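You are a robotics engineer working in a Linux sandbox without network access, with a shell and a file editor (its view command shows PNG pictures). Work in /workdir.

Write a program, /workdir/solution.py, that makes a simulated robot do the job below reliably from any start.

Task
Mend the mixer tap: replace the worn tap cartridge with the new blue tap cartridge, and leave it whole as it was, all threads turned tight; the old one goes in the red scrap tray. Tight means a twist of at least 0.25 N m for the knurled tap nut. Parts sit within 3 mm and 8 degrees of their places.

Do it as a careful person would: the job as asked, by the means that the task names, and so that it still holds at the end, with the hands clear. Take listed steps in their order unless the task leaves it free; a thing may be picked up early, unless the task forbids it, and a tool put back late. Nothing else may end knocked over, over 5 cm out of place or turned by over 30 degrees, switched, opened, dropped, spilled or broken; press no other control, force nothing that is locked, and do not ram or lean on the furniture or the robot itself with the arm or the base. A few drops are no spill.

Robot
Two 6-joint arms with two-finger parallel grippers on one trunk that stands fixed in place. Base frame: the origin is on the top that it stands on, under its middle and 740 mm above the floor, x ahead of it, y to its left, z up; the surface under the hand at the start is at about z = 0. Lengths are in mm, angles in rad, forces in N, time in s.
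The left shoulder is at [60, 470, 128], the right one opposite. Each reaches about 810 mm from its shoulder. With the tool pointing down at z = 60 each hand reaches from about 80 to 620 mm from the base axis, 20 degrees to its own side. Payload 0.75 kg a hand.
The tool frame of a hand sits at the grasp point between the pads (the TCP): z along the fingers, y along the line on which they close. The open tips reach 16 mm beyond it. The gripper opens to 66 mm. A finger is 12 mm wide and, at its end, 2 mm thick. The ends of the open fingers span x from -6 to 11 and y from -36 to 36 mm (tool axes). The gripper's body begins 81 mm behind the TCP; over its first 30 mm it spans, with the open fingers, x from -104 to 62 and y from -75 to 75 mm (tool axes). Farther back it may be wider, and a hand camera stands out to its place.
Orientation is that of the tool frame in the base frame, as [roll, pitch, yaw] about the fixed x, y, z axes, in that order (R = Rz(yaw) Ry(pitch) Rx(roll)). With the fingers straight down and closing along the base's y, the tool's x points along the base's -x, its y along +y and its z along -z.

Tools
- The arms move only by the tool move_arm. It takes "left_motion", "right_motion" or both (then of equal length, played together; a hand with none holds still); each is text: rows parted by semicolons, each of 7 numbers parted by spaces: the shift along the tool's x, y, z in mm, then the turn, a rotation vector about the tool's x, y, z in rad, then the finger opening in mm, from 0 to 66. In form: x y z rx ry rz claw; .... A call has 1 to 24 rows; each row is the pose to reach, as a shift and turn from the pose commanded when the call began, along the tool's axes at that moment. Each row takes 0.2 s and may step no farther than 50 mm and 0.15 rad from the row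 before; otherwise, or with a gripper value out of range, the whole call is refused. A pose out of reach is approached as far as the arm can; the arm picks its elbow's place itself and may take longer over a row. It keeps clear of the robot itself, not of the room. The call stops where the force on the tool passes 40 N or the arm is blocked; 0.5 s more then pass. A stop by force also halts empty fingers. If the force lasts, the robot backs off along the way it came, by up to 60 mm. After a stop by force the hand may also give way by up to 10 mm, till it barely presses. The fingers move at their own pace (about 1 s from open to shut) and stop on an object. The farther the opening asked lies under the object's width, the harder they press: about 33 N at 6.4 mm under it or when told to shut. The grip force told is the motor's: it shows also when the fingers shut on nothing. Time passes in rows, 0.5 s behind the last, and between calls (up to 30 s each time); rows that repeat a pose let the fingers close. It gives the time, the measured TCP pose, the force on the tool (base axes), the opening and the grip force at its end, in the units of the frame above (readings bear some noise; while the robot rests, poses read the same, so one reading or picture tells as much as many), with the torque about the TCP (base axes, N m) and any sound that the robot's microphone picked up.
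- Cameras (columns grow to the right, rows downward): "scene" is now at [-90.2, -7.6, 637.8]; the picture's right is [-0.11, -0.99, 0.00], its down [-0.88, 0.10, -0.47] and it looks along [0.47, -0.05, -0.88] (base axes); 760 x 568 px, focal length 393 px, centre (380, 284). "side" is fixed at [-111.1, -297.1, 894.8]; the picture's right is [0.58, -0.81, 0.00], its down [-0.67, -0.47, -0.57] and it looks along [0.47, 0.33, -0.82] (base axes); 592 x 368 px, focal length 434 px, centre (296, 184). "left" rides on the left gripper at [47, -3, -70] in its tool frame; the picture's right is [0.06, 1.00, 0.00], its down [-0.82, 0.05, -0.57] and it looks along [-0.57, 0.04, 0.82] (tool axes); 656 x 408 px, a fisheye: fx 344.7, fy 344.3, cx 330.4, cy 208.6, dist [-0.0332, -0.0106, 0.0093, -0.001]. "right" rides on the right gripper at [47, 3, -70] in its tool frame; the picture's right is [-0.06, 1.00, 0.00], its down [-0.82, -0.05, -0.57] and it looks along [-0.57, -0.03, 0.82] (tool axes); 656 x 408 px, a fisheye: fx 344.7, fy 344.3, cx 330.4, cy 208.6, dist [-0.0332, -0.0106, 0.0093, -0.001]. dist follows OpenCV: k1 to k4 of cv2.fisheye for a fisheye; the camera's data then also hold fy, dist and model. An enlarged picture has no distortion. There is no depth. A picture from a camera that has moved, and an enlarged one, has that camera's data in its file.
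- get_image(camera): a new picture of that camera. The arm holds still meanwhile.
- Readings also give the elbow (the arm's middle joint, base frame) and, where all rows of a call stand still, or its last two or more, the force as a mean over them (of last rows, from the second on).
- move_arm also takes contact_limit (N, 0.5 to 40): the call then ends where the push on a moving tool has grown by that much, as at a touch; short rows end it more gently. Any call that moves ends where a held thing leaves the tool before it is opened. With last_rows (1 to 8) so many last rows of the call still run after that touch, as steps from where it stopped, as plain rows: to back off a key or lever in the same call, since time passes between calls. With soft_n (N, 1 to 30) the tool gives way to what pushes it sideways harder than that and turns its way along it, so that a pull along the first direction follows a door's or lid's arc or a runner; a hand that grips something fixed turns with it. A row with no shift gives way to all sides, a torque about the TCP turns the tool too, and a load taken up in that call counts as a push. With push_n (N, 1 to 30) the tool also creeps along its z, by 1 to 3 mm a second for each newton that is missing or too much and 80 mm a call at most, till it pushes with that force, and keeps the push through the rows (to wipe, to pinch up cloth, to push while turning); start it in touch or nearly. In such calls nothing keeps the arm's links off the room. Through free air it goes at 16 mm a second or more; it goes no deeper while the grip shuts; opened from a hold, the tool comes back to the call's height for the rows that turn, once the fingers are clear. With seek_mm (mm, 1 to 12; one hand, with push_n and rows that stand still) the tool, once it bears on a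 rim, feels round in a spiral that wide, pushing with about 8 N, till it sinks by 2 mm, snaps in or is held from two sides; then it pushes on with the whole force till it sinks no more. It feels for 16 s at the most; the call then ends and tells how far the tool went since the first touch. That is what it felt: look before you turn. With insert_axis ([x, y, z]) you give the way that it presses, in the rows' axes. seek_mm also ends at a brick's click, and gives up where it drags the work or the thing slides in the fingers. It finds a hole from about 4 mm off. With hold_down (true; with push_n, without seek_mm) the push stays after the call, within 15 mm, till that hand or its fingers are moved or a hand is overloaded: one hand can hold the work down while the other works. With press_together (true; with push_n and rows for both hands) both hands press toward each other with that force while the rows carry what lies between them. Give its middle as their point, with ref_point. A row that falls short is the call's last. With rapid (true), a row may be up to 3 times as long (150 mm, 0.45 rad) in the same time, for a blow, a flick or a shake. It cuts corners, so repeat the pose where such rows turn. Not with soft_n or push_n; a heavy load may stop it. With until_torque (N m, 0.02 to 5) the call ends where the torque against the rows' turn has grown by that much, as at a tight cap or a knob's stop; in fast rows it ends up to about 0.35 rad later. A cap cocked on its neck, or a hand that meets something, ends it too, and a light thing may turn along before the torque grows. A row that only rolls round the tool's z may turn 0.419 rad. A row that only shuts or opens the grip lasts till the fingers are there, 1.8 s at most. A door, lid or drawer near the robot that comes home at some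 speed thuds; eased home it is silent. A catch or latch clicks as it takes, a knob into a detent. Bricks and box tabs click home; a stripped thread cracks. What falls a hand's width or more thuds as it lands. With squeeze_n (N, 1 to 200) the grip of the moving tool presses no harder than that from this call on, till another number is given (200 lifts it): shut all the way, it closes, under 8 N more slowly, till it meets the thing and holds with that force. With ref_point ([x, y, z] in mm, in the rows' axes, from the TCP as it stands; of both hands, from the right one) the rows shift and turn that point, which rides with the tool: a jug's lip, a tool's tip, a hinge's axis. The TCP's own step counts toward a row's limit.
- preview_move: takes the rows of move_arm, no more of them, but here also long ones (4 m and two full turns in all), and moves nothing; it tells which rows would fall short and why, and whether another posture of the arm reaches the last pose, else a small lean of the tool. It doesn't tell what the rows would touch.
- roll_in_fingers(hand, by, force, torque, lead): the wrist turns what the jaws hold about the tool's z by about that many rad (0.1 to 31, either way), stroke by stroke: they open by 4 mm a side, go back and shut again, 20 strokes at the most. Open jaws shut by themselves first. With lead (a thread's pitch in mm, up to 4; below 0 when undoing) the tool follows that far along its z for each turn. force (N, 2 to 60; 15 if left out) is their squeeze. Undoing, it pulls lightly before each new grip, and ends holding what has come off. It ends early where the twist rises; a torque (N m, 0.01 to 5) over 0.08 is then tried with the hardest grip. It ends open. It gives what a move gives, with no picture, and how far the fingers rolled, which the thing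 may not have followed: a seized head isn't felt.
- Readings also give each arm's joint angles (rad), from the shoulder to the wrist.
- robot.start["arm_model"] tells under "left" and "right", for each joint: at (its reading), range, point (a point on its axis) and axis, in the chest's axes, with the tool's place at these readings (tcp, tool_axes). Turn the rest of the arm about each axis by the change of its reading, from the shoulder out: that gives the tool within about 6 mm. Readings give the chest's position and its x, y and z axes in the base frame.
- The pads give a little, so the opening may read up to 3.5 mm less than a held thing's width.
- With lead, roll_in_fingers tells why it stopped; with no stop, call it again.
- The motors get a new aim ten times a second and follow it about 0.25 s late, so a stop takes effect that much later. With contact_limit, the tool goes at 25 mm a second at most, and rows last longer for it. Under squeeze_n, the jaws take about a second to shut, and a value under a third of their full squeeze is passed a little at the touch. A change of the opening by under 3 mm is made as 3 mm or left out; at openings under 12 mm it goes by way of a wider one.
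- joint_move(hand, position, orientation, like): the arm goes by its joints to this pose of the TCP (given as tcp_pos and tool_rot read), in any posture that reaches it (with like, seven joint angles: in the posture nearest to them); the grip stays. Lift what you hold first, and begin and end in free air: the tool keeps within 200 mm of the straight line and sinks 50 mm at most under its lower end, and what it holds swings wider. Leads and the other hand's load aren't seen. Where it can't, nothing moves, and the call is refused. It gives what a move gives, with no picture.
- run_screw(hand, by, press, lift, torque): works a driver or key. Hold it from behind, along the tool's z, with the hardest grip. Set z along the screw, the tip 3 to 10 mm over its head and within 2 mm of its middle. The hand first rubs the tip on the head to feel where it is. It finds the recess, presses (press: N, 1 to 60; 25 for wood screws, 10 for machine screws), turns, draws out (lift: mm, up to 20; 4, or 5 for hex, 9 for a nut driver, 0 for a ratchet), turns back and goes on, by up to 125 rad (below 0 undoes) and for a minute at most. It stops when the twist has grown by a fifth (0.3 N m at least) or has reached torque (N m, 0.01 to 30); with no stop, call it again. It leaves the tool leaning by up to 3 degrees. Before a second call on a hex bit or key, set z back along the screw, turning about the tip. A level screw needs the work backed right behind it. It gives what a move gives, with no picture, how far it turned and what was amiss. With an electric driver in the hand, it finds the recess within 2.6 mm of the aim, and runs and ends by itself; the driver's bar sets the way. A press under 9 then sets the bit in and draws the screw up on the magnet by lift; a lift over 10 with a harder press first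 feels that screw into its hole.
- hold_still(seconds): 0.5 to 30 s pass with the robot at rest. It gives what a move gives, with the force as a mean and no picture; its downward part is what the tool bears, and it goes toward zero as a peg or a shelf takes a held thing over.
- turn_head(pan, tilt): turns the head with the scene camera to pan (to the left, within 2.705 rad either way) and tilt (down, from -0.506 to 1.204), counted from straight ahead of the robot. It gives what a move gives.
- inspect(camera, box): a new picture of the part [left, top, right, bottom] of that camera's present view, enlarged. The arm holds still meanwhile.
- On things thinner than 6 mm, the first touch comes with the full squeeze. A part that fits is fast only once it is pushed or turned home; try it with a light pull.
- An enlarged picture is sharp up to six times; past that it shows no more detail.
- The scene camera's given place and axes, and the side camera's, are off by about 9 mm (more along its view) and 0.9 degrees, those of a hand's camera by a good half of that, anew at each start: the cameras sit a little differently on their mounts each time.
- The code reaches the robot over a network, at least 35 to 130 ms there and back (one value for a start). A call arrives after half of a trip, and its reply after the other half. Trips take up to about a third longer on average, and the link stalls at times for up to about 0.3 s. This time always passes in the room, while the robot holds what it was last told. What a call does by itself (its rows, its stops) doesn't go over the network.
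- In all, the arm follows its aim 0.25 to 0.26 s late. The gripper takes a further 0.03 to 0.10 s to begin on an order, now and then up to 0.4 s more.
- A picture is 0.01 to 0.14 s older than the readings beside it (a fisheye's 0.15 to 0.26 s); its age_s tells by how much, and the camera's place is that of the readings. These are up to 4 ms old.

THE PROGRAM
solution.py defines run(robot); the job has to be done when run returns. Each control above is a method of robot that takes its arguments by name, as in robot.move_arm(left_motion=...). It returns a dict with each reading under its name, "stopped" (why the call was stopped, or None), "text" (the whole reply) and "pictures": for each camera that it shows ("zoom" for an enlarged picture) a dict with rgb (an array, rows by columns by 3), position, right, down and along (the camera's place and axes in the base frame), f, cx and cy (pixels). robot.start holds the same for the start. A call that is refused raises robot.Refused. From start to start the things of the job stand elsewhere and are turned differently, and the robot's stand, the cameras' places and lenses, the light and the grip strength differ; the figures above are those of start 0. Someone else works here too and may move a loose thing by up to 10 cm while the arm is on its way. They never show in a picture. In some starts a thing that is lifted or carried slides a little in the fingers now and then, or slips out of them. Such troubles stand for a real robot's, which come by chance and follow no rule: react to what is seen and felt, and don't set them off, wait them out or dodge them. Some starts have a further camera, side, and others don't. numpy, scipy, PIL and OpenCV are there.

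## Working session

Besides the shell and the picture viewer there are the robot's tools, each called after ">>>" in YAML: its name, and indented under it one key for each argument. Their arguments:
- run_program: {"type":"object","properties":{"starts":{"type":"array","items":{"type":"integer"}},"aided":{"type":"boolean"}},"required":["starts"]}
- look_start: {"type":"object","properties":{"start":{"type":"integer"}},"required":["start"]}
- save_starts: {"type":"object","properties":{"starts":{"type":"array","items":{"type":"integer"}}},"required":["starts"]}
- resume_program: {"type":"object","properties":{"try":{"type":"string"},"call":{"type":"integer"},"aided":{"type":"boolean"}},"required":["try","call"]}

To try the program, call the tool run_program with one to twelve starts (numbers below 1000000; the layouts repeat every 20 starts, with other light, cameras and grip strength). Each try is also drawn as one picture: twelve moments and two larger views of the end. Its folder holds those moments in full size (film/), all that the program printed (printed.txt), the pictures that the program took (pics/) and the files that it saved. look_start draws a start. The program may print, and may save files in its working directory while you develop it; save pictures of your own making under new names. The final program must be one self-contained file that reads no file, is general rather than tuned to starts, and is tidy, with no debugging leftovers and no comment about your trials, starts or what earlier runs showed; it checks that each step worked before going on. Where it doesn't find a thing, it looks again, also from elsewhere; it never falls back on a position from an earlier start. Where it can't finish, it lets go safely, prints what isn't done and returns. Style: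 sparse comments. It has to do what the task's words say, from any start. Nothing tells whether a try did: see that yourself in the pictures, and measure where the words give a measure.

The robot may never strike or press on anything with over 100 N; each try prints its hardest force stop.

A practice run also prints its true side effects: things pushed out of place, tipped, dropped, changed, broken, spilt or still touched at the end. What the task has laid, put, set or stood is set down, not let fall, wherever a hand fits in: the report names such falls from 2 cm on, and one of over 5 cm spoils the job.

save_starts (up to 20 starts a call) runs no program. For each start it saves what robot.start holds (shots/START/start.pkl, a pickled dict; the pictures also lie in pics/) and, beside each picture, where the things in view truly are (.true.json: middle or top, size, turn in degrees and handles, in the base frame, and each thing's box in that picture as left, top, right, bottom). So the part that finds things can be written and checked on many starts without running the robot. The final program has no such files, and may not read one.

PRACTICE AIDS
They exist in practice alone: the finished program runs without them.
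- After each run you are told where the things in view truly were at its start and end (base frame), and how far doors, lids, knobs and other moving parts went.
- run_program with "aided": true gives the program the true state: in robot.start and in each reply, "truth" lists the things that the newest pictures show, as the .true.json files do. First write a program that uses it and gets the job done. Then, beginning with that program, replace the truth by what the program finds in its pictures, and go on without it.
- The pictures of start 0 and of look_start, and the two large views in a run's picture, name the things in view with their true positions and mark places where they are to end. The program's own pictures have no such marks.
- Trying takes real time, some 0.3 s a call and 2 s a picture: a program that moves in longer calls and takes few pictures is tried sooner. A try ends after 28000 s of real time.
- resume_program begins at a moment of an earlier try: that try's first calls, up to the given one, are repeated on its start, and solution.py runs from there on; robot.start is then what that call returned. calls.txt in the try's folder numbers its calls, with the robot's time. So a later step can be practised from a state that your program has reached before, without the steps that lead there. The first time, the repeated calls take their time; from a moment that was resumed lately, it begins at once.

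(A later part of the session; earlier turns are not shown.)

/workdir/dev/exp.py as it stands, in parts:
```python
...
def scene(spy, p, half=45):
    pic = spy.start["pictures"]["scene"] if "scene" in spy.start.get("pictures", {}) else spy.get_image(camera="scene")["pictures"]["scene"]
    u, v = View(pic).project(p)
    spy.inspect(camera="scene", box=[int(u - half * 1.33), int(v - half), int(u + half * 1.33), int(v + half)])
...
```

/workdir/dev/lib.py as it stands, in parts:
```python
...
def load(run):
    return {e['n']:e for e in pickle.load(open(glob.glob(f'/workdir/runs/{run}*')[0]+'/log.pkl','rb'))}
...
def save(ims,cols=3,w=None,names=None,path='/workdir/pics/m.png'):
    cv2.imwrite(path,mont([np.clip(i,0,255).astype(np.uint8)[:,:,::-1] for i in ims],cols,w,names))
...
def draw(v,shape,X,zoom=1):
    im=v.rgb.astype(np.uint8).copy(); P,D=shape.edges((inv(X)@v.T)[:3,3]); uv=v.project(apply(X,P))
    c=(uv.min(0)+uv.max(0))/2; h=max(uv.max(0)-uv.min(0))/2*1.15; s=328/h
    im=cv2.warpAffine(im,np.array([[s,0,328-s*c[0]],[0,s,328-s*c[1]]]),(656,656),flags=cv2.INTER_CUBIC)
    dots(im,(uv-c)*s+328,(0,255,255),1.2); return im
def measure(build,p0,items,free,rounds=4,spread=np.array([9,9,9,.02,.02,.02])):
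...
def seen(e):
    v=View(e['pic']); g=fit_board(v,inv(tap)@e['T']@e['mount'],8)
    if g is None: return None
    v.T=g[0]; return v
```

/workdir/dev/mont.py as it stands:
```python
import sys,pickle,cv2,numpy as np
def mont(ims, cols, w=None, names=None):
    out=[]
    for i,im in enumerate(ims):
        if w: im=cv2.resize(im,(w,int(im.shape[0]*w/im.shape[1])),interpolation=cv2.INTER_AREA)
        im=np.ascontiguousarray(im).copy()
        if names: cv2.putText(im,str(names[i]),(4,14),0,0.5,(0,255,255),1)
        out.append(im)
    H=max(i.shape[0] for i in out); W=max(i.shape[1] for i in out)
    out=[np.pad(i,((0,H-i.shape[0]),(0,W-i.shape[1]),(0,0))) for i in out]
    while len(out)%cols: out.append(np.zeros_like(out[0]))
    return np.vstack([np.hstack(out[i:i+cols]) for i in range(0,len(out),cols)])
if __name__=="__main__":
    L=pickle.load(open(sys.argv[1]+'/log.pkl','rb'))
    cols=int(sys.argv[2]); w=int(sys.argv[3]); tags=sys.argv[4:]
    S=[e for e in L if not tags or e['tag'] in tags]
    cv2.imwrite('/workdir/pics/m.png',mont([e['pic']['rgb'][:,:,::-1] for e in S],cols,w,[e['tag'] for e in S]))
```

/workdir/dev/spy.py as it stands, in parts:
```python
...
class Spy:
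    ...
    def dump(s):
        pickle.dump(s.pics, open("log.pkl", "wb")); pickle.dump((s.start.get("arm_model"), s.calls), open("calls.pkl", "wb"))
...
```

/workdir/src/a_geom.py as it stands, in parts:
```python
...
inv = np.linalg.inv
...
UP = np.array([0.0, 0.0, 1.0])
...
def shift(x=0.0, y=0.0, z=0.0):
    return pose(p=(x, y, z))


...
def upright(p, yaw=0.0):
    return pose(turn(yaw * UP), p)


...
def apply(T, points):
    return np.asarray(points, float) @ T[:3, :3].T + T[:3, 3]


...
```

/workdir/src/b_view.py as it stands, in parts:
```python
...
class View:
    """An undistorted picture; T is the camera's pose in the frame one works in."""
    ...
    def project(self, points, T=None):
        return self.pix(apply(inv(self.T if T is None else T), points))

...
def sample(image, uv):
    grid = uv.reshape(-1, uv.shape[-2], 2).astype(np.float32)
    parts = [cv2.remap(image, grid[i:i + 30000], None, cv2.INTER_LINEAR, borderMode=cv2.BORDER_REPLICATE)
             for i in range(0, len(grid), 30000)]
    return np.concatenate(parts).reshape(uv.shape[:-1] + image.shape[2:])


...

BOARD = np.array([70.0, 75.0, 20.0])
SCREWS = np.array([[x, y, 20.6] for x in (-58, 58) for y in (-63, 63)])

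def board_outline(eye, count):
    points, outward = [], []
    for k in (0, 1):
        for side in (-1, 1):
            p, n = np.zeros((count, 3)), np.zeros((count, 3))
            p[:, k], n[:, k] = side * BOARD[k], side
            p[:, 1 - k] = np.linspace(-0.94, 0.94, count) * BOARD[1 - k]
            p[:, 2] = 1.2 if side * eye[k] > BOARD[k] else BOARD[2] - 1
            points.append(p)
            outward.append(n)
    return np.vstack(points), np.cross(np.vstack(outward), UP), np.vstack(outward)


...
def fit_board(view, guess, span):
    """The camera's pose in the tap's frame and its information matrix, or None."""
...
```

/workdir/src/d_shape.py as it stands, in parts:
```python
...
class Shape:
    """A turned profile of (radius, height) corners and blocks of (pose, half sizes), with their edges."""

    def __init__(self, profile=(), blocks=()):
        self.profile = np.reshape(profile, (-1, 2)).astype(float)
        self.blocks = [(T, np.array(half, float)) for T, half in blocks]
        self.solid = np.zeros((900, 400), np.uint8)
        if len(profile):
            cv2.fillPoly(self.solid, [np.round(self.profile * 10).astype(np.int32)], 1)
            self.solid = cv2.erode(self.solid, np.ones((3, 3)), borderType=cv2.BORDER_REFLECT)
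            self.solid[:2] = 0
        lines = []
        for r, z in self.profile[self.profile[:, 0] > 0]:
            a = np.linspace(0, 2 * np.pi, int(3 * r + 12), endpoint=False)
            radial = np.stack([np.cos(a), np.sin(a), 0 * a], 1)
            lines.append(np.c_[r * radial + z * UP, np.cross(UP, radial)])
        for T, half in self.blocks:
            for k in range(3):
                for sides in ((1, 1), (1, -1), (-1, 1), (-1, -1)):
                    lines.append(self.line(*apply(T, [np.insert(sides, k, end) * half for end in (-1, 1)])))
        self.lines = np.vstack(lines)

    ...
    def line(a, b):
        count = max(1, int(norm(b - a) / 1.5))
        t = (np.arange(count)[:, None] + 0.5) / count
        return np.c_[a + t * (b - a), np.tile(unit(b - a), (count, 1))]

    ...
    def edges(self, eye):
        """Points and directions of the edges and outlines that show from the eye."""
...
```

```bash
cd /workdir && cat > dev/t11.py <<'E'
exec(open('/workdir/dev/lib.py').read())
L5,L6,L8,L9=load('005'),load('006'),load('008'),load('009')
def zoomed(L,a,b):
    v=seen(L[a]); w=View(L[b]['pic']); w.T=v.T@inv(View(L[a]['pic']).T)@w.T; return w
def go(name,build,p,views,z0,free,spread=(1,1,.1,.002,.002,.01),ims=None):
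    a=np.arange(-2,2.1,.5); sh=build(**p); items=[(v,upright([0,0,z0])) for v in views]
    sh,Xs=measure(build,p,items,free,rounds=6,spread=np.array(spread))
    print(name,[X[:3,3] for X in Xs])
    ims+= [draw(v,sh,X) for v,X in list(zip(views,Xs))[:3]]
ims=[]
nut=lambda R,r1,c,rh,H:Shape([(0,0),(R,0),(R,H-c),(r1,H),(0,H)])
go('nut',nut,dict(R=25.3,r1=24.3,c=1.1,rh=10,H=28),[zoomed(L5,96,97),seen(L6[49]),seen(L6[83]),seen(L5[96]),seen(L6[76]),seen(L6[56])],117,['R','r1','c','H'],ims=ims)
ring=lambda R,ri,c,H:Shape([(ri,0),(R,0),(R,H-c),(R-c,H),(ri+c,H),(ri,H-c)])
go('ring',ring,dict(R=15,ri=9.8,c=.6,H=9),[zoomed(L5,96,97),seen(L6[49]),seen(L6[56]),seen(L5[96])],145,['R','ri','c','H'],ims=ims)
dome=lambda R,r1,c,rh,H:Shape([(25.5,0),(R,0),(R,H-c),(r1,H),(rh,H),(rh,H-2),(25.5,H-2)])
go('dome',dome,dict(R=28,r1=25,c=3,rh=7.8,H=62),[seen(L5[49]),seen(L5[56]),seen(L5[66]),seen(L6[29]),seen(L6[36])],100,['R','r1','c','rh','H'],ims=ims)
cart=lambda R,H,c,rc,Hc,s,Ht,lx,ly,l1,l0:Shape([(0,0),(R,0),(R,H-c),(R-c,H),(rc,H),(rc,Hc-c),(rc-c,Hc),(0,Hc)],[(shift(z=(Ht+Hc)/2),(s,s,(Ht-Hc)/2)),(shift(x=-(lx+15)/2,z=(l0+l1)/2),((lx-15)/2,ly,(l1-l0)/2))])
go('cart',cart,dict(R=15.4,H=41,c=1,rc=9,Hc=55.2,s=4,Ht=80.1,lx=19.3,ly=3.2,l1=34.1,l0=18),[zoomed(L8,26,27),seen(L8[21]),seen(L8[26])],100,['R','H','c','rc','Hc','s','Ht','lx','ly','l1'],ims=ims)
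save(ims,4,440)
E
python dev/t11.py
```

```text
{'R': 25.24, 'r1': 25.12, 'c': 0.36, 'rh': 10.0, 'H': 26.99} [np.float64(0.7), np.float64(0.76), np.float64(0.76), np.float64(0.87), np.float64(0.73), np.float64(0.62)]
nut [array([  0.67,  -0.15, 116.88]), array([  0.67,  -0.15, 116.98]), array([  0.83,  -0.65, 117.26]), array([  0.64,  -0.1 , 116.97]), array([  0.6 ,  -0.03, 117.  ]), array([  0.62,  -0.82, 117.06])]
{'R': 15.06, 'ri': 10.04, 'c': 0.47, 'H': 9.02} [np.float64(0.62), np.float64(0.65), np.float64(0.69), np.float64(0.67)]
ring [array([  0.58,  -0.14, 144.97]), array([  0.63,  -0.26, 145.02]), array([  0.59,  -1.  , 145.  ]), array([  0.56,  -0.14, 145.01])]
{'R': 28.07, 'r1': 24.99, 'c': 3.19, 'rh': 7.97, 'H': 63.27} [np.float64(0.75), np.float64(0.64), np.float64(0.61), np.float64(0.67), np.float64(0.61)]
dome [array([  0.18,  -0.27, 100.04]), array([ -0.31,  -0.4 , 100.02]), array([ 0.14, -0.41, 99.92]), array([ -0.31,  -0.74, 100.01]), array([-0.26, -1.13, 99.94])]
{'R': 15.47, 'H': 42.03, 'c': 0.99, 'rc': 8.99, 'Hc': 56.04, 's': 3.9, 'Ht': 81.64, 'lx': 19.19, 'ly': 3.29, 'l1': 36.4, 'l0': 18.0} [np.float64(0.65), np.float64(0.74), np.float64(0.74)]
cart [array([-0.72, -0.87, 99.91]), array([  0.45,  -0.05, 100.05]), array([ 0.48, -0.32, 99.98])]
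```

View /workdir/pics/m.png

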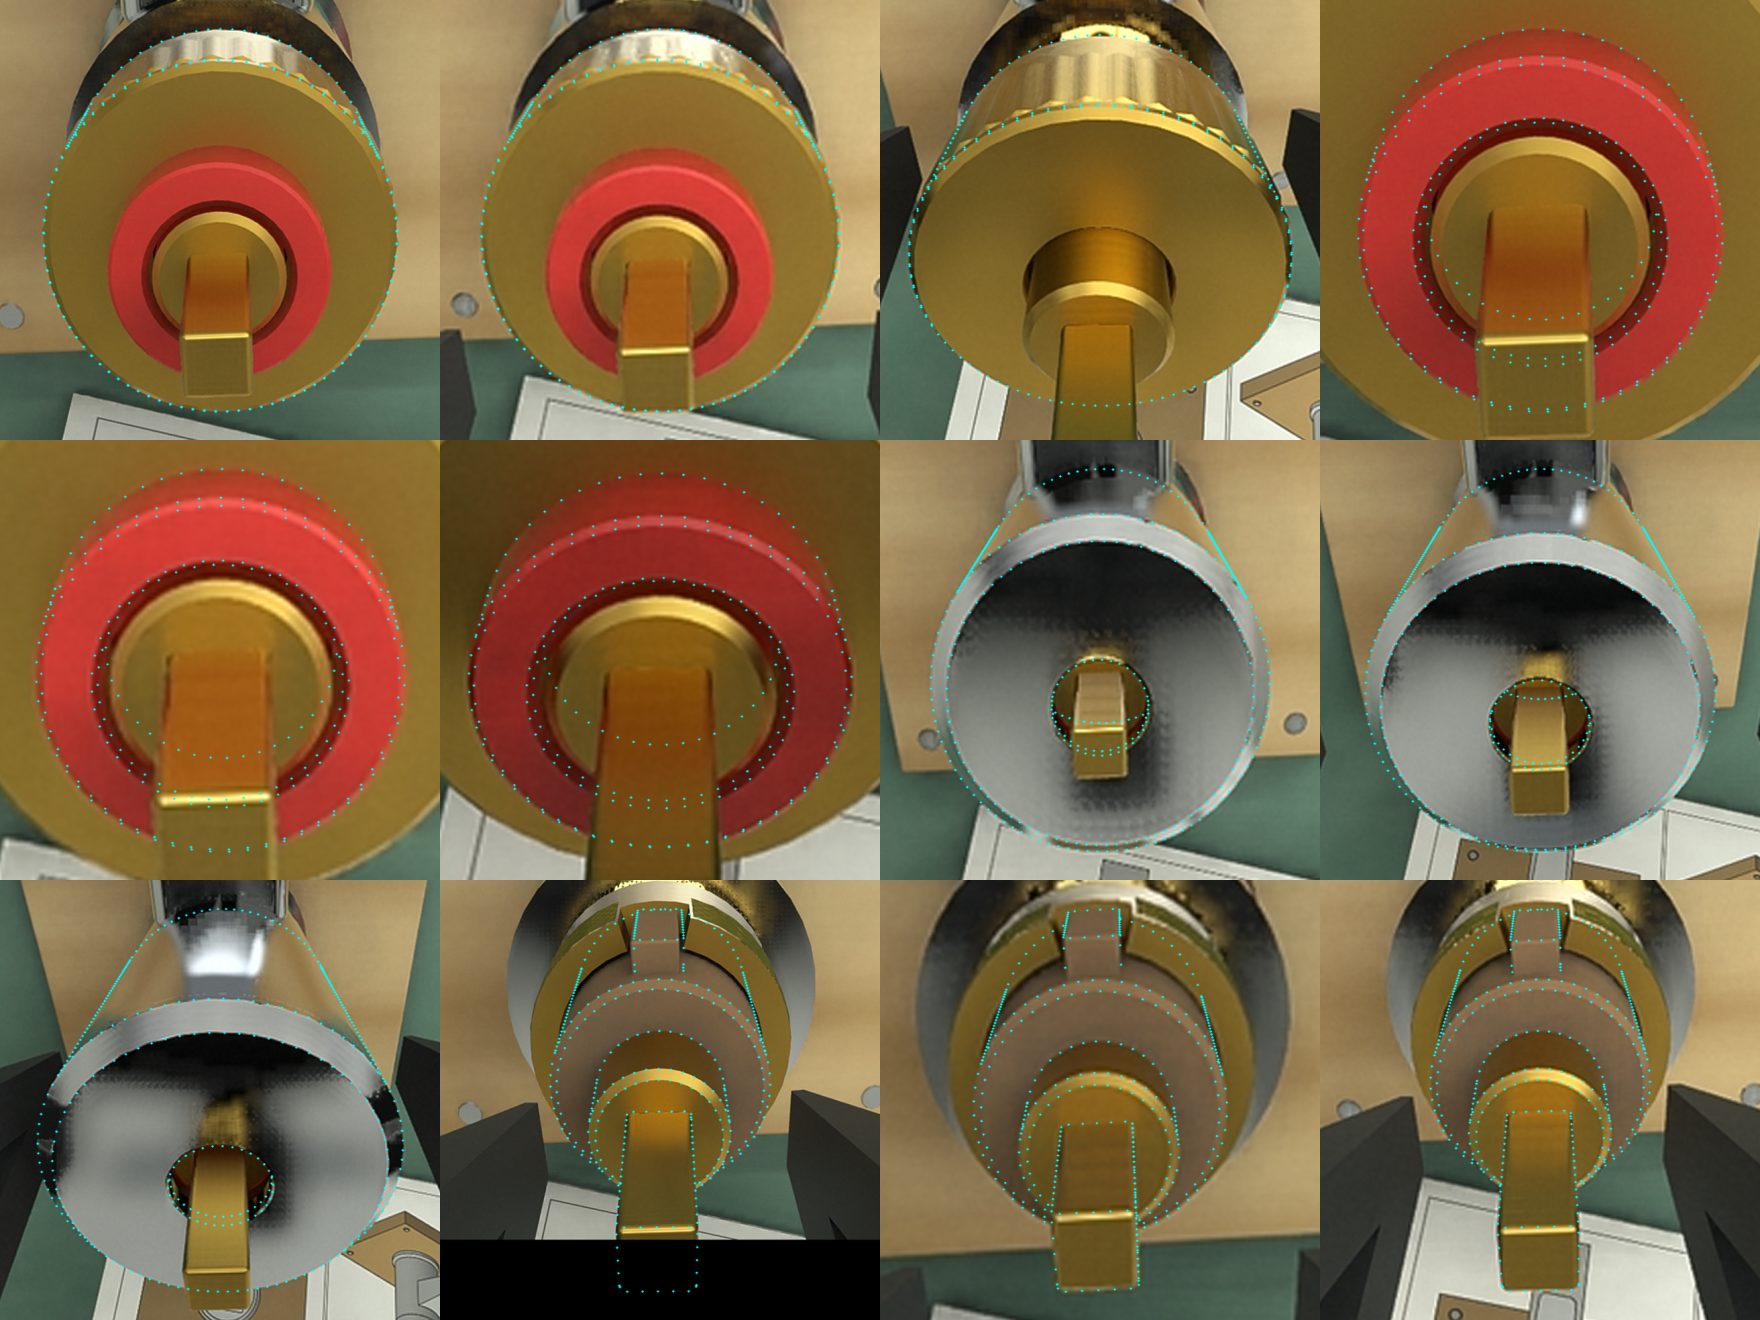

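```bash
cd /workdir && sed -i 's/BOARD = np.array(\[70.0, 75.0, 20.0\])/BOARD = np.array([70.0, 75.0, 18.0])/; s/\[x, y, 20.6\]/[x, y, 18.6]/; s/p\[:, 2\] = 1.2 if side/p[:, 2] = -0.8 if side/' src/b_view.py && cat > dev/t12.py <<'E'
exec(open('/workdir/dev/lib.py').read())
L5,L6,L8,L9=load('005'),load('006'),load('008'),load('009')
for r in ('003','004_start8','004_start11','004_start18'):
    try: print(r,[(n,e['cam'][0]) for n,e in load(r).items()])
    except Exception as ex: print(r,ex)
ims=[L8[40]['pic']['rgb'],L8[21]['pic']['rgb'],L5[4]['pic']['rgb'],L5[23]['pic']['rgb'],L5[34]['pic']['rgb'],L5[11]['pic']['rgb']]
save(ims,3,520)
E
python dev/t12.py; ls runs/003_start1 runs/003_start1/pics | head -30
```

```text
003 'n'
004_start8 'n'
004_start11 'n'
004_start18 'n'
runs/003_start1:
calls.txt
film
film.png
log.pkl
pics
printed.txt
solution.py

runs/003_start1/pics:
000_left.json
000_left.png
000_right.json
000_right.png
000_scene.json
000_scene.png
000_side.json
000_side.png
002_right.json
002_right.png
003_zoom.json
003_zoom.png
006_right.json
006_right.png
007_zoom.json
007_zoom.png
011_right.json
011_right.png
012_zoom.json
012_zoom.png
```

View /workdir/pics/m.png

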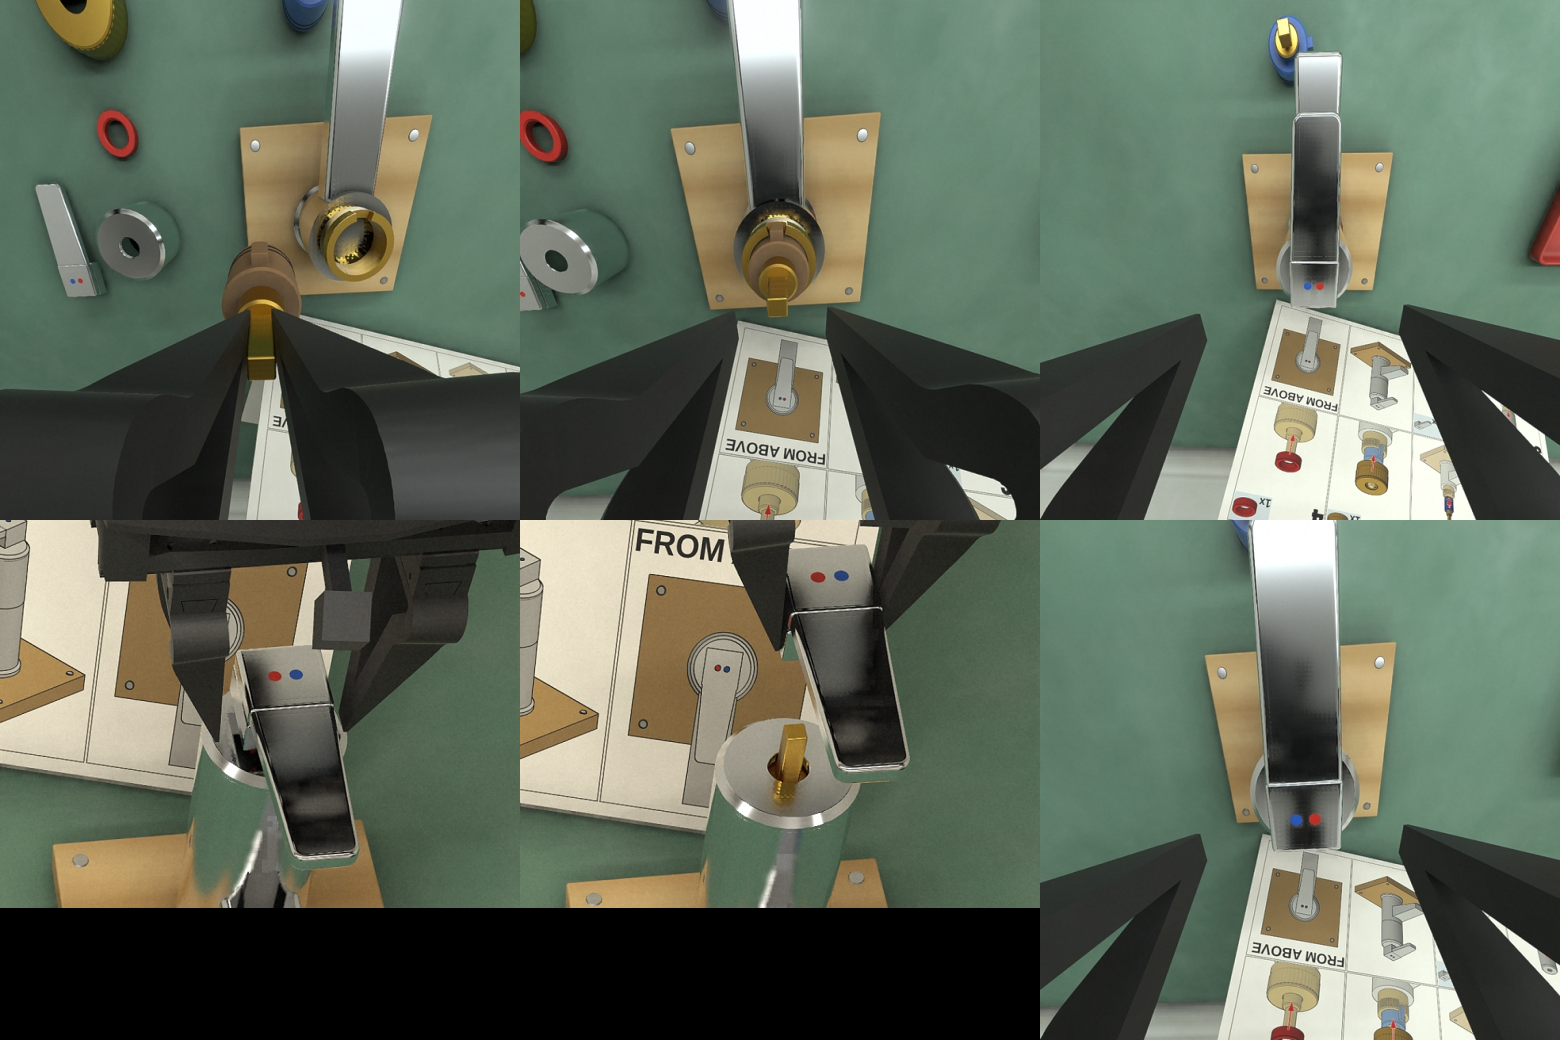

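```bash
cd /workdir && python - <<'E'
s=open('src/d_shape.py').read()
s=s.replace('''    """A turned profile of (radius, height) corners and blocks of (pose, half sizes), with their edges."""

    def __init__(self, profile=(), blocks=()):
        self.profile = np.reshape(profile, (-1, 2)).astype(float)
        self.blocks = [(T, np.array(half, float)) for T, half in blocks]
''','''    """A turned profile of (radius, z) corners, and bars between two ends of (x, half width, low z, high z)."""

    def __init__(self, profile=(), bars=()):
        self.profile = np.reshape(profile, (-1, 2)).astype(float)
        self.bars = np.reshape(bars, (-1, 2, 4)).astype(float)
''')
s=s.replace('''        for T, half in self.blocks:
            for k in range(3):
                for sides in ((1, 1), (1, -1), (-1, 1), (-1, -1)):
                    lines.append(self.line(*apply(T, [np.insert(sides, k, end) * half for end in (-1, 1)])))
''','''        for bar in self.bars:
            a, b = np.array([[[x, w, low], [x, w, high], [x, -w, high], [x, -w, low]] for x, w, low, high in bar])
            for k in range(4):
                lines += [self.line(a[k], b[k]), self.line(a[k - 1], a[k]), self.line(b[k - 1], b[k])]
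''')
s=s.replace('''        for T, half in self.blocks:
            out |= (abs(apply(inv(T), points)) < half - 0.05).all(-1)
''','''        for a, b in self.bars:
            t = (points[..., 0] - a[0]) / (b[0] - a[0])
            w, low, high = (a[k] + t * (b[k] - a[k]) for k in (1, 2, 3))
            out |= (abs(t - 0.5) < 0.499) & (abs(points[..., 1]) < w - 0.05) & (z > low + 0.05) & (z < high - 0.05)
''')
open('src/d_shape.py','w').write(s)
E
cat > dev/t13.py <<'E'
exec(open('/workdir/dev/lib.py').read())
from PIL import Image
taps={'003_start1':1,'004_start8':8,'004_start11':11,'004_start18':18}
out=[]
for r,s in taps.items():
    tr=json.load(open(glob.glob(f'/workdir/shots/{s}/pics/*scene.true.json')[0])); tr=tr if isinstance(tr,list) else tr['things']
    c=[t for t in tr if 'dome' in t['name']][0]['centre']; tp=upright([c[0],c[1],0])
    for f in sorted(glob.glob(f'/workdir/runs/{r}/pics/*_zoom.json')):
        p=json.load(open(f)); p['rgb']=np.array(Image.open(f[:-4]+'png').convert('RGB'))
        v=View(p)
        if v.w!=v.h: continue
        g=fit_board(v,inv(tp)@v.T,10)
        if g is None: continue
        out.append((r,f[-13:-10],p,g[0])); print(r,f[-13:-10],g[0][:3,3],round(v.f))
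pickle.dump(out,open('/workdir/dev/views.pkl','wb'))
E
python dev/t13.py
```

```text
003_start1 003 [-111.49   10.87  361.21] 406
003_start1 007 [-49.84  13.67 363.97] 406
003_start1 012 [-48.7   10.06 292.2 ] 406
003_start1 016 [-35.96 -18.74 294.74] 406
003_start1 021 [ -8.23 -30.7  297.55] 406
003_start1 026 [-37.22  40.36 294.87] 406
003_start1 030 [ -8.57  53.42 299.54] 406
003_start1 035 [-124.24 -142.07  264.83] 610
003_start1 038 [-124.75 -138.47  265.46] 610
004_start8 003 [-58.64   4.94 386.02] 610
004_start8 005 [-59.56   4.91 385.75] 610
004_start8 008 [-60.39   5.27 385.86] 610
004_start8 010 [-60.11   5.91 386.04] 610
004_start8 012 [-63.75   5.01 385.15] 354
004_start8 014 [-86.66  -6.79 379.1 ] 354
004_start8 017 [-40.32 -41.89 378.31] 354
004_start8 019 [ -2.44 -77.04 382.14] 354
004_start8 021 [-63.92 -34.23 383.74] 354
004_start8 023 [-82.45   7.41 383.49] 354
004_start8 026 [-66.56  31.41 384.03] 354
004_start8 028 [-35.    46.42 380.37] 354
004_start8 030 [-20.52  54.24 379.05] 354
004_start8 032 [ -1.3   48.88 381.05] 354
004_start8 035 [ -1.89  48.6  381.22] 354
004_start8 037 [-16.48  54.28 378.63] 354
004_start8 039 [-72.38   7.02 382.68] 354
004_start8 043 [-75.67   9.24 314.25] 354
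004_start8 046 [-76.13   5.97 384.45] 354
004_start8 050 [-75.44  10.1  314.8 ] 354
004_start8 054 [-78.2    2.59 391.17] 354
004_start8 057 [-76.38   7.52 314.29] 354
004_start8 061 [-76.89   6.04 323.93] 354
004_start8 064 [-69.58   4.77 331.18] 354
004_start8 067 [-77.83   5.45 328.34] 354
004_start8 071 [-77.81  11.52 332.08] 354
004_start8 074 [-78.37   7.97 324.59] 354
004_start8 078 [-78.29   8.49 315.1 ] 354
004_start8 081 [-116.47 -119.88  320.07] 250
004_start8 085 [-113.96 -145.51  227.23] 250
004_start8 088 [-117.05 -144.81  183.93] 250
004_start8 095 [  51.9  -216.56  117.89] 250
004_start8 098 [  35.46 -234.68  311.91] 250
004_start8 102 [-184.16   11.17  331.8 ] 250
004_start8 105 [-130.02   98.33  329.26] 250
004_start8 109 [-100.37  159.15  213.31] 250
004_start8 112 [-108.9   150.6   242.07] 250
004_start8 115 [-94.81 119.72 250.64] 250
004_start11 003 [-45.08   0.52 380.51] 610
004_start11 005 [-45.96   0.63 380.24] 610
004_start11 008 [-47.13  -0.35 380.08] 610
004_start11 010 [-46.99  -0.08 380.28] 610
004_start11 012 [-47.59   0.18 379.6 ] 354
004_start11 014 [-61.86  -2.4  374.74] 354
004_start11 017 [-42.98 -34.8  382.22] 354
004_start11 019 [-26.81 -43.99 382.4 ] 354
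004_start11 021 [-75.52 -21.09 378.22] 354
004_start11 024 [-34.53  -0.44 372.46] 354
004_start11 026 [-49.55  22.79 373.19] 354
004_start11 028 [-43.68  40.35 375.15] 354
004_start11 030 [-22.89  47.25 378.61] 354
004_start11 033 [ -4.79  43.94 378.45] 354
004_start11 035 [ -4.99  43.34 378.48] 354
004_start11 037 [-17.11  46.92 375.81] 354
004_start11 040 [-41.24   1.27 374.19] 354
004_start11 043 [-62.62   6.59 299.45] 354
004_start11 047 [-64.75   3.13 375.94] 354
004_start11 050 [-62.46   7.59 300.15] 354
004_start11 054 [-65.38   1.59 375.25] 354
004_start11 057 [-62.9    4.69 297.62] 354
004_start11 061 [-63.6    2.65 307.33] 354
004_start11 064 [-55.44   1.15 314.97] 354
004_start11 068 [-62.52   1.62 313.25] 354
004_start11 071 [-63.14   9.02 316.34] 354
004_start11 075 [-62.38   5.73 309.23] 354
004_start11 078 [-62.53   6.26 299.54] 354
004_start11 082 [ -99.59 -129.31  309.54] 250
004_start11 085 [ -95.62 -148.64  218.45] 250
004_start11 092 [ -80.35 -261.15  194.82] 250
004_start11 095 [  45.91 -222.9   200.08] 250
004_start11 099 [  45.92 -226.03  316.49] 250
004_start11 103 [-166.79    6.28  326.25] 250
004_start11 106 [-122.02   91.62  317.75] 250
004_start11 110 [-96.13 149.62 205.38] 250
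004_start11 113 [-101.28  140.97  238.25] 250
004_start11 116 [-78.34 102.12 255.7 ] 250
004_start18 003 [-59.66   7.14 380.28] 610
004_start18 005 [-59.08   8.45 378.39] 610
004_start18 008 [-59.47   7.89 378.88] 610
004_start18 010 [-58.7    6.68 379.32] 610
004_start18 012 [-59.2    6.12 376.61] 354
004_start18 014 [-52.41 -14.34 376.69] 354
004_start18 017 [-24.17 -40.13 386.49] 354
004_start18 019 [-42.21 -34.2  385.53] 354
004_start18 021 [-73.07 -20.3  382.49] 354
004_start18 024 [-43.69   2.24 371.65] 354
004_start18 026 [-41.33  18.51 381.84] 354
004_start18 028 [-34.65  40.05 379.38] 354
004_start18 030 [-16.6   49.07 367.89] 354
004_start18 033 [ -1.16  43.7  374.05] 354
004_start18 035 [  0.31  42.34 374.25] 354
004_start18 037 [-15.25  46.09 378.1 ] 354
004_start18 040 [-37.01  -2.88 388.46] 354
004_start18 043 [-33.2   -1.77 312.77] 354
004_start18 047 [-33.58  -5.32 390.37] 354
004_start18 050 [-33.18  -2.58 313.11] 354
004_start18 054 [-35.87  -8.42 389.2 ] 354
004_start18 057 [-34.24  -4.13 315.1 ] 354
004_start18 061 [-36.    -6.13 322.26] 354
004_start18 064 [-27.36  -9.38 331.7 ] 354
004_start18 068 [-34.76  -5.82 327.32] 354
004_start18 071 [-35.32   1.15 330.44] 354
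004_start18 074 [-34.84  -2.38 323.53] 354
004_start18 078 [-35.31  -2.87 312.37] 354
004_start18 081 [ -95.96 -131.48  315.11] 250
004_start18 085 [ -94.68 -147.18  220.54] 250
004_start18 091 [ -67.08 -267.05  197.94] 250
004_start18 095 [  47.32 -223.49  203.59] 250
004_start18 098 [  50.69 -228.82  314.96] 250
004_start18 102 [-166.2     4.41  332.83] 250
004_start18 105 [-114.59   91.24  318.01] 250
004_start18 109 [-91.71 150.97 205.08] 250
004_start18 112 [-97.75 136.7  242.35] 250
004_start18 115 [-75.76 100.85 259.73] 250
```

```bash
cd /workdir && cat > dev/t14.py <<'E'
exec(open('/workdir/dev/lib.py').read())
V={}
for r,n,p,T in pickle.load(open('/workdir/dev/views.pkl','rb')):
    v=View(p); v.T=T; V[r[4:]+'/'+n]=v
L5,L8=load('005'),load('008')
side=[V[k] for k in ('start1/035','start11/095','start18/095','start8/109','start11/082','start1/021','start1/030','start1/012','start11/103')]
ims=[]
lever=lambda hb,hf,hw,z0,z1,w1,w2,xt,a0,b0,b1:Shape([],[[(hf,hw,z0,z1),(hb,hw,z0,z1)],[(xt,w2,b0,b1),(hf,w1,a0,z1)]])
p=dict(hb=16,hf=-16,hw=15.5,z0=0.01,z1=21,w1=15.5,w2=12,xt=-85,a0=12,b0=14,b1=21)
views=side+[seen(L5[11]),seen(L5[4])]
sh,Xs=measure(lever,p,[(v,upright([0,0,167])) for v in views],['hb','hf','hw','z0','z1','w1','w2','xt','a0','b0','b1'],rounds=8,spread=np.array([.2,.2,.1,.002,.002,.004]))
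ims+=[draw(v,sh,X) for v,X in list(zip(views,Xs))[:4]+list(zip(views,Xs))[-2:]]
spout=lambda x0,w0,l0,h0,x1,w1,l1,h1:Shape([],[[(x1,w1,l1,h1),(x0,w0,l0,h0)]])
p=dict(x0=-24,w0=17,l0=62,h0=88,x1=-125,w1=15,l1=85,h1=100)
views=side+[seen(L8[40]),seen(L8[21])]
sh,Xs=measure(spout,p,[(v,np.eye(4)) for v in views],['w0','l0','h0','x1','w1','l1','h1'],rounds=1,spread=np.array([.2,.2,.1,.002,.002,.004]))
sh=spout(**p)
ims+=[draw(v,sh,np.eye(4)) for v in views[:4]+views[-2:]]
save(ims,4,440)
E
python dev/t14.py
```

```text
Traceback (most recent call last):
  File "/workdir/dev/t14.py", line 11, in <module>
    sh,Xs=measure(lever,p,[(v,upright([0,0,167])) for v in views],['hb','hf','hw','z0','z1','w1','w2','xt','a0','b0','b1'],rounds=8,spread=np.array([.2,.2,.1,.002,.002,.004]))
          ~~~~~~~^^^^^^^^^^^^^^^^^^^^^^^^^^^^^^^^^^^^^^^^^^^^^^^^^^^^^^^^^^^^^^^^^^^^^^^^^^^^^^^^^^^^^^^^^^^^^^^^^^^^^^^^^^^^^^^^^^^^^^^^^^^^^^^^^^^^^^^^^^^^^^^^^^^^^^^^^^^^^^
  File "<string>", line 41, in measure
IndexError: arrays used as indices must be of integer (or boolean) type
```

View /workdir/pics/m.png

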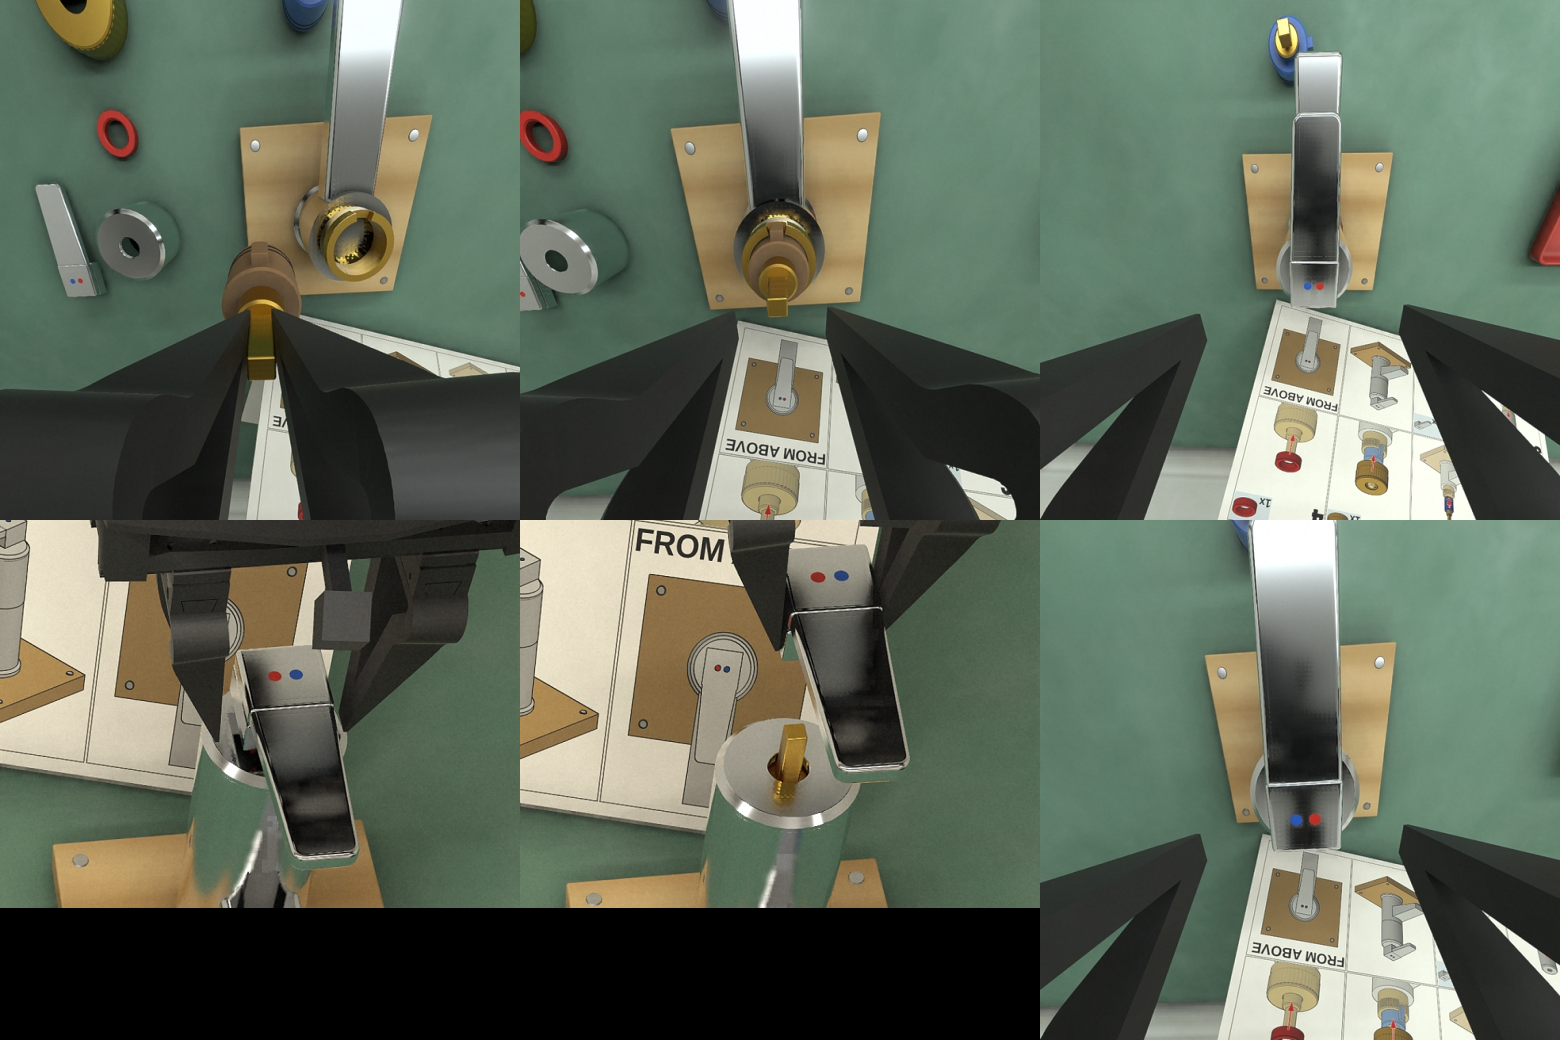

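```bash
cd /workdir && rm pics/m.png; cat > dev/t14.py <<'E'
exec(open('/workdir/dev/lib.py').read())
V={}
for r,n,p,T in pickle.load(open('/workdir/dev/views.pkl','rb')):
    v=View(p); v.T=T; V[r[4:]+'/'+n]=v
L5,L8=load('005'),load('008')
def rect(v,fix,val,xs,ys,s=3.2):
    a,b=np.meshgrid(np.arange(*xs,1/s),np.arange(ys[1],ys[0],-1/s))
    G=np.stack([a,0*a+val,b] if fix=='y' else [a,b,0*a+val],-1)
    im=np.clip(sample(v.rgb,v.project(G)),0,255).astype(np.uint8).copy()
    for x in range(xs[0],xs[1],20):
        for y in range(ys[0],ys[1]+1,20): cv2.drawMarker(im,(int((x-xs[0])*s),int((ys[1]-y)*s)),(255,0,255),0,5)
    return im
ims=[rect(V[k],'y',-16,(-140,40),(40,200)) for k in ('start11/095','start18/095','start8/095')]
ims+=[rect(V['start11/103'],'z',188,(-140,40),(-40,40)),rect(seen(L5[4]),'z',188,(-140,40),(-40,40)),rect(seen(L8[21]),'z',85,(-140,40),(-40,40))]
save(ims,3)
E
python dev/t14.py
```

```text
(no output)
```

View /workdir/pics/m.png

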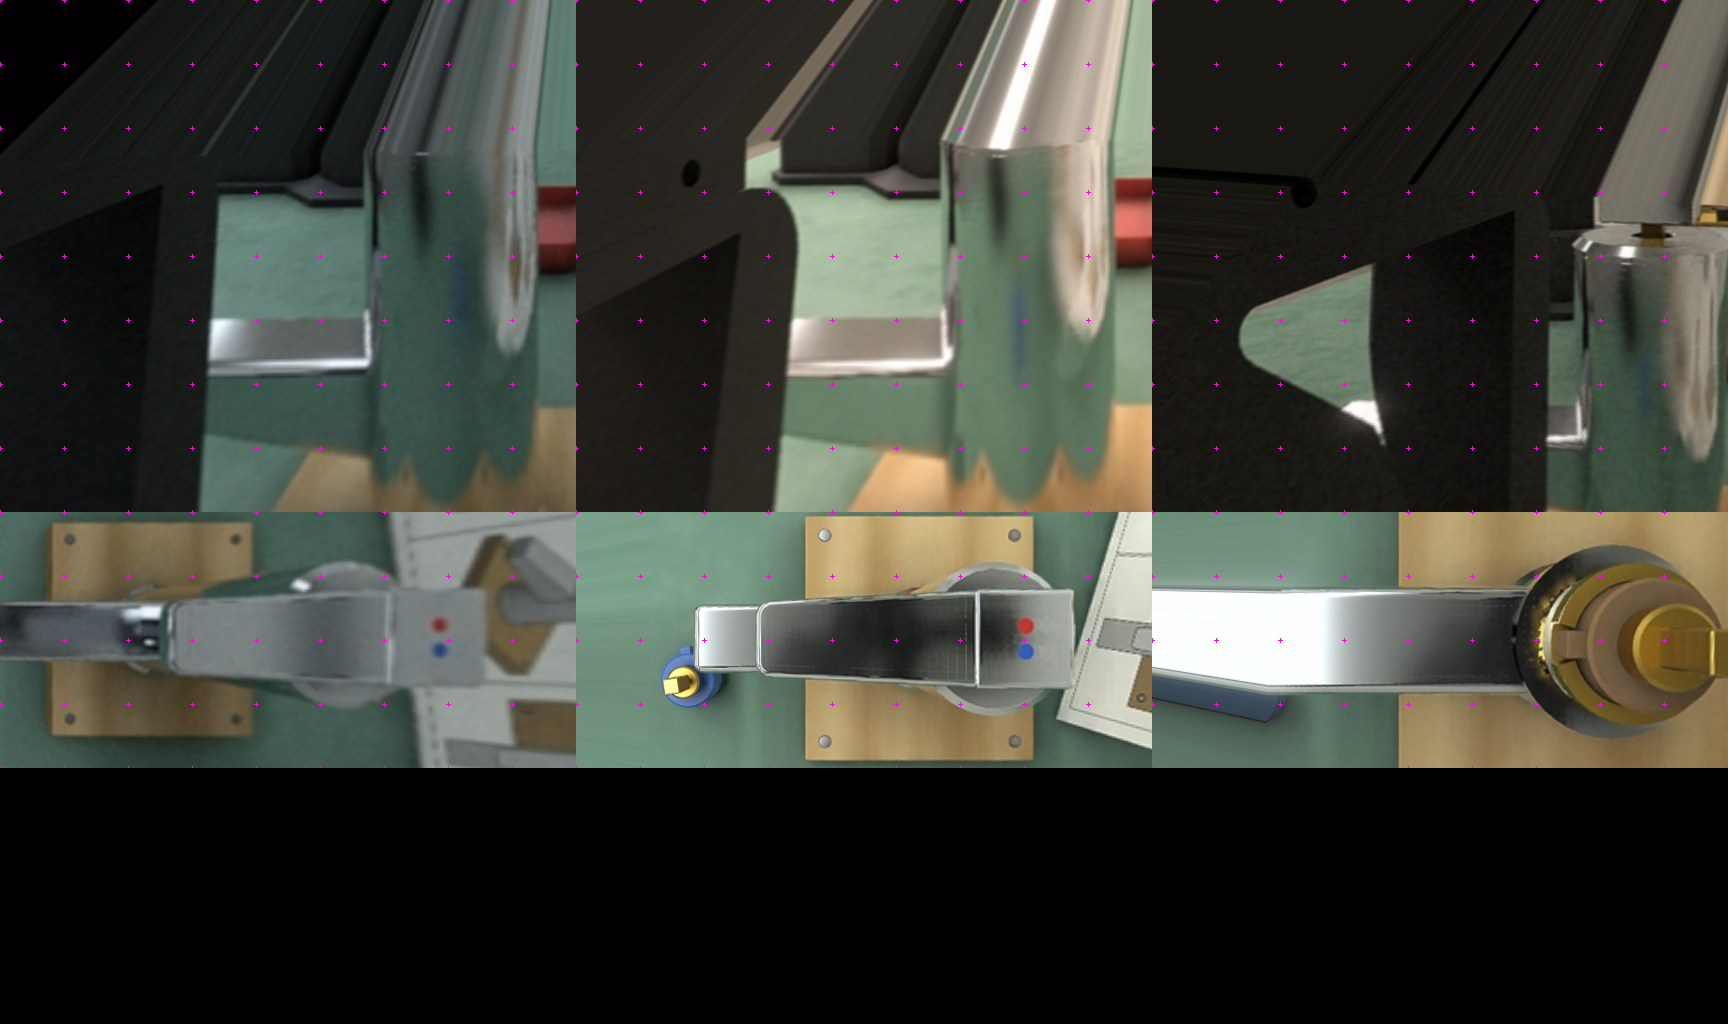

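```bash
cd /workdir && python - <<'E'
s=open('src/d_shape.py').read()
s=s.replace("def __init__(self, profile=(), bars=()):","def __init__(self, profile=(), bars=(), dots=()):")
s=s.replace('''        for r, z in self.profile[self.profile[:, 0] > 0]:
''','''        for r, *middle in [(r, 0, 0, z) for r, z in self.profile if r > 0] + list(dots):
''').replace("np.c_[r * radial + z * UP,","np.c_[r * radial + middle,")
open('src/d_shape.py','w').write(s)
E
rm pics/m.png; cat > dev/t14.py <<'E'
exec(open('/workdir/dev/lib.py').read())
V={}
for r,n,p,T in pickle.load(open('/workdir/dev/views.pkl','rb')):
    v=View(p); v.T=T; V[r[4:]+'/'+n]=v
L5,L8=load('005'),load('008')
side=[V[k] for k in ('start11/082','start1/021','start1/030','start11/103','start1/012','start1/003','start8/081','start18/105')]
ims=[]
lever=lambda hb,hf,hw,z0,z1,w1,w2,xt,a0,b0,b1,dr,dy,dz:Shape([],[[(hf,hw,z0,z1),(hb,hw,z0,z1)],[(xt,w2,b0,b1),(hf,w1,a0,z1)]],[(dr,0,dy,dz),(dr,0,-dy,dz)])
p=dict(hb=15.1,hf=-15.1,hw=15.1,z0=0.01,z1=21.1,w1=15.1,w2=12.1,xt=-84.5,a0=12,b0=14,b1=21,dr=2.5,dy=4,dz=21.4)
views=side+[seen(L5[11]),seen(L5[4])]
sh,Xs=measure(lever,p,[(v,upright([0,0,167])) for v in views],['hb','hf','hw','z1','w1','w2','xt','a0','b0','b1','dr','dy','dz'],rounds=8,spread=np.array([.2,.2,.1,.002,.002,.004]))
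ims+=[draw(v,sh,X) for v,X in list(zip(views,Xs))[:3]+list(zip(views,Xs))[-2:]]
spout=lambda x0,w0,l0,h0,x1,w1,l1,h1:Shape([],[[(x1,w1,l1,h1),(x0,w0,l0,h0)]])
p=dict(x0=-24,w0=16,l0=58,h0=86,x1=-124,w1=16,l1=70,h1=86)
views=[V['start11/082'],seen(L8[40]),seen(L8[21]),seen(L8[26]),seen(L5[96]),seen(L8[33]),V['start1/021'],V['start1/030'],V['start8/081'],V['start18/105']]
sh,Xs=measure(spout,p,[(v,np.eye(4)) for v in views],['w0','l0','h0','x1','w1','l1','h1'],rounds=4,spread=np.array([.2,.2,.1,.002,.002,.004]))
ims+=[draw(v,sh,np.eye(4)) for v in views[:3]]
save(ims,4,440)
E
python dev/t14.py
```

```text
{'hb': 15.68, 'hf': -15.41, 'hw': 15.25, 'z0': 0.01, 'z1': 20.41, 'w1': 14.99, 'w2': 11.45, 'xt': -83.25, 'a0': 14.23, 'b0': 15.47, 'b1': 20.38, 'dr': 2.47, 'dy': 3.95, 'dz': 21.25} [np.float64(0.29), np.float64(0.58), np.float64(0.74), np.float64(0.79), np.float64(0.7), np.float64(0.72), np.float64(0.44), np.float64(0.65), np.float64(0.84), np.float64(0.9)]
{'x0': -24.0, 'w0': 15.98, 'l0': 56.15, 'h0': 85.21, 'x1': -123.47, 'w1': 15.83, 'l1': 71.99, 'h1': 85.61} [np.float64(0.58), np.float64(0.79), np.float64(0.87), np.float64(0.93), np.float64(0.89), np.float64(0.83), np.float64(0.46), np.float64(0.65), np.float64(0.61), np.float64(0.57)]
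```

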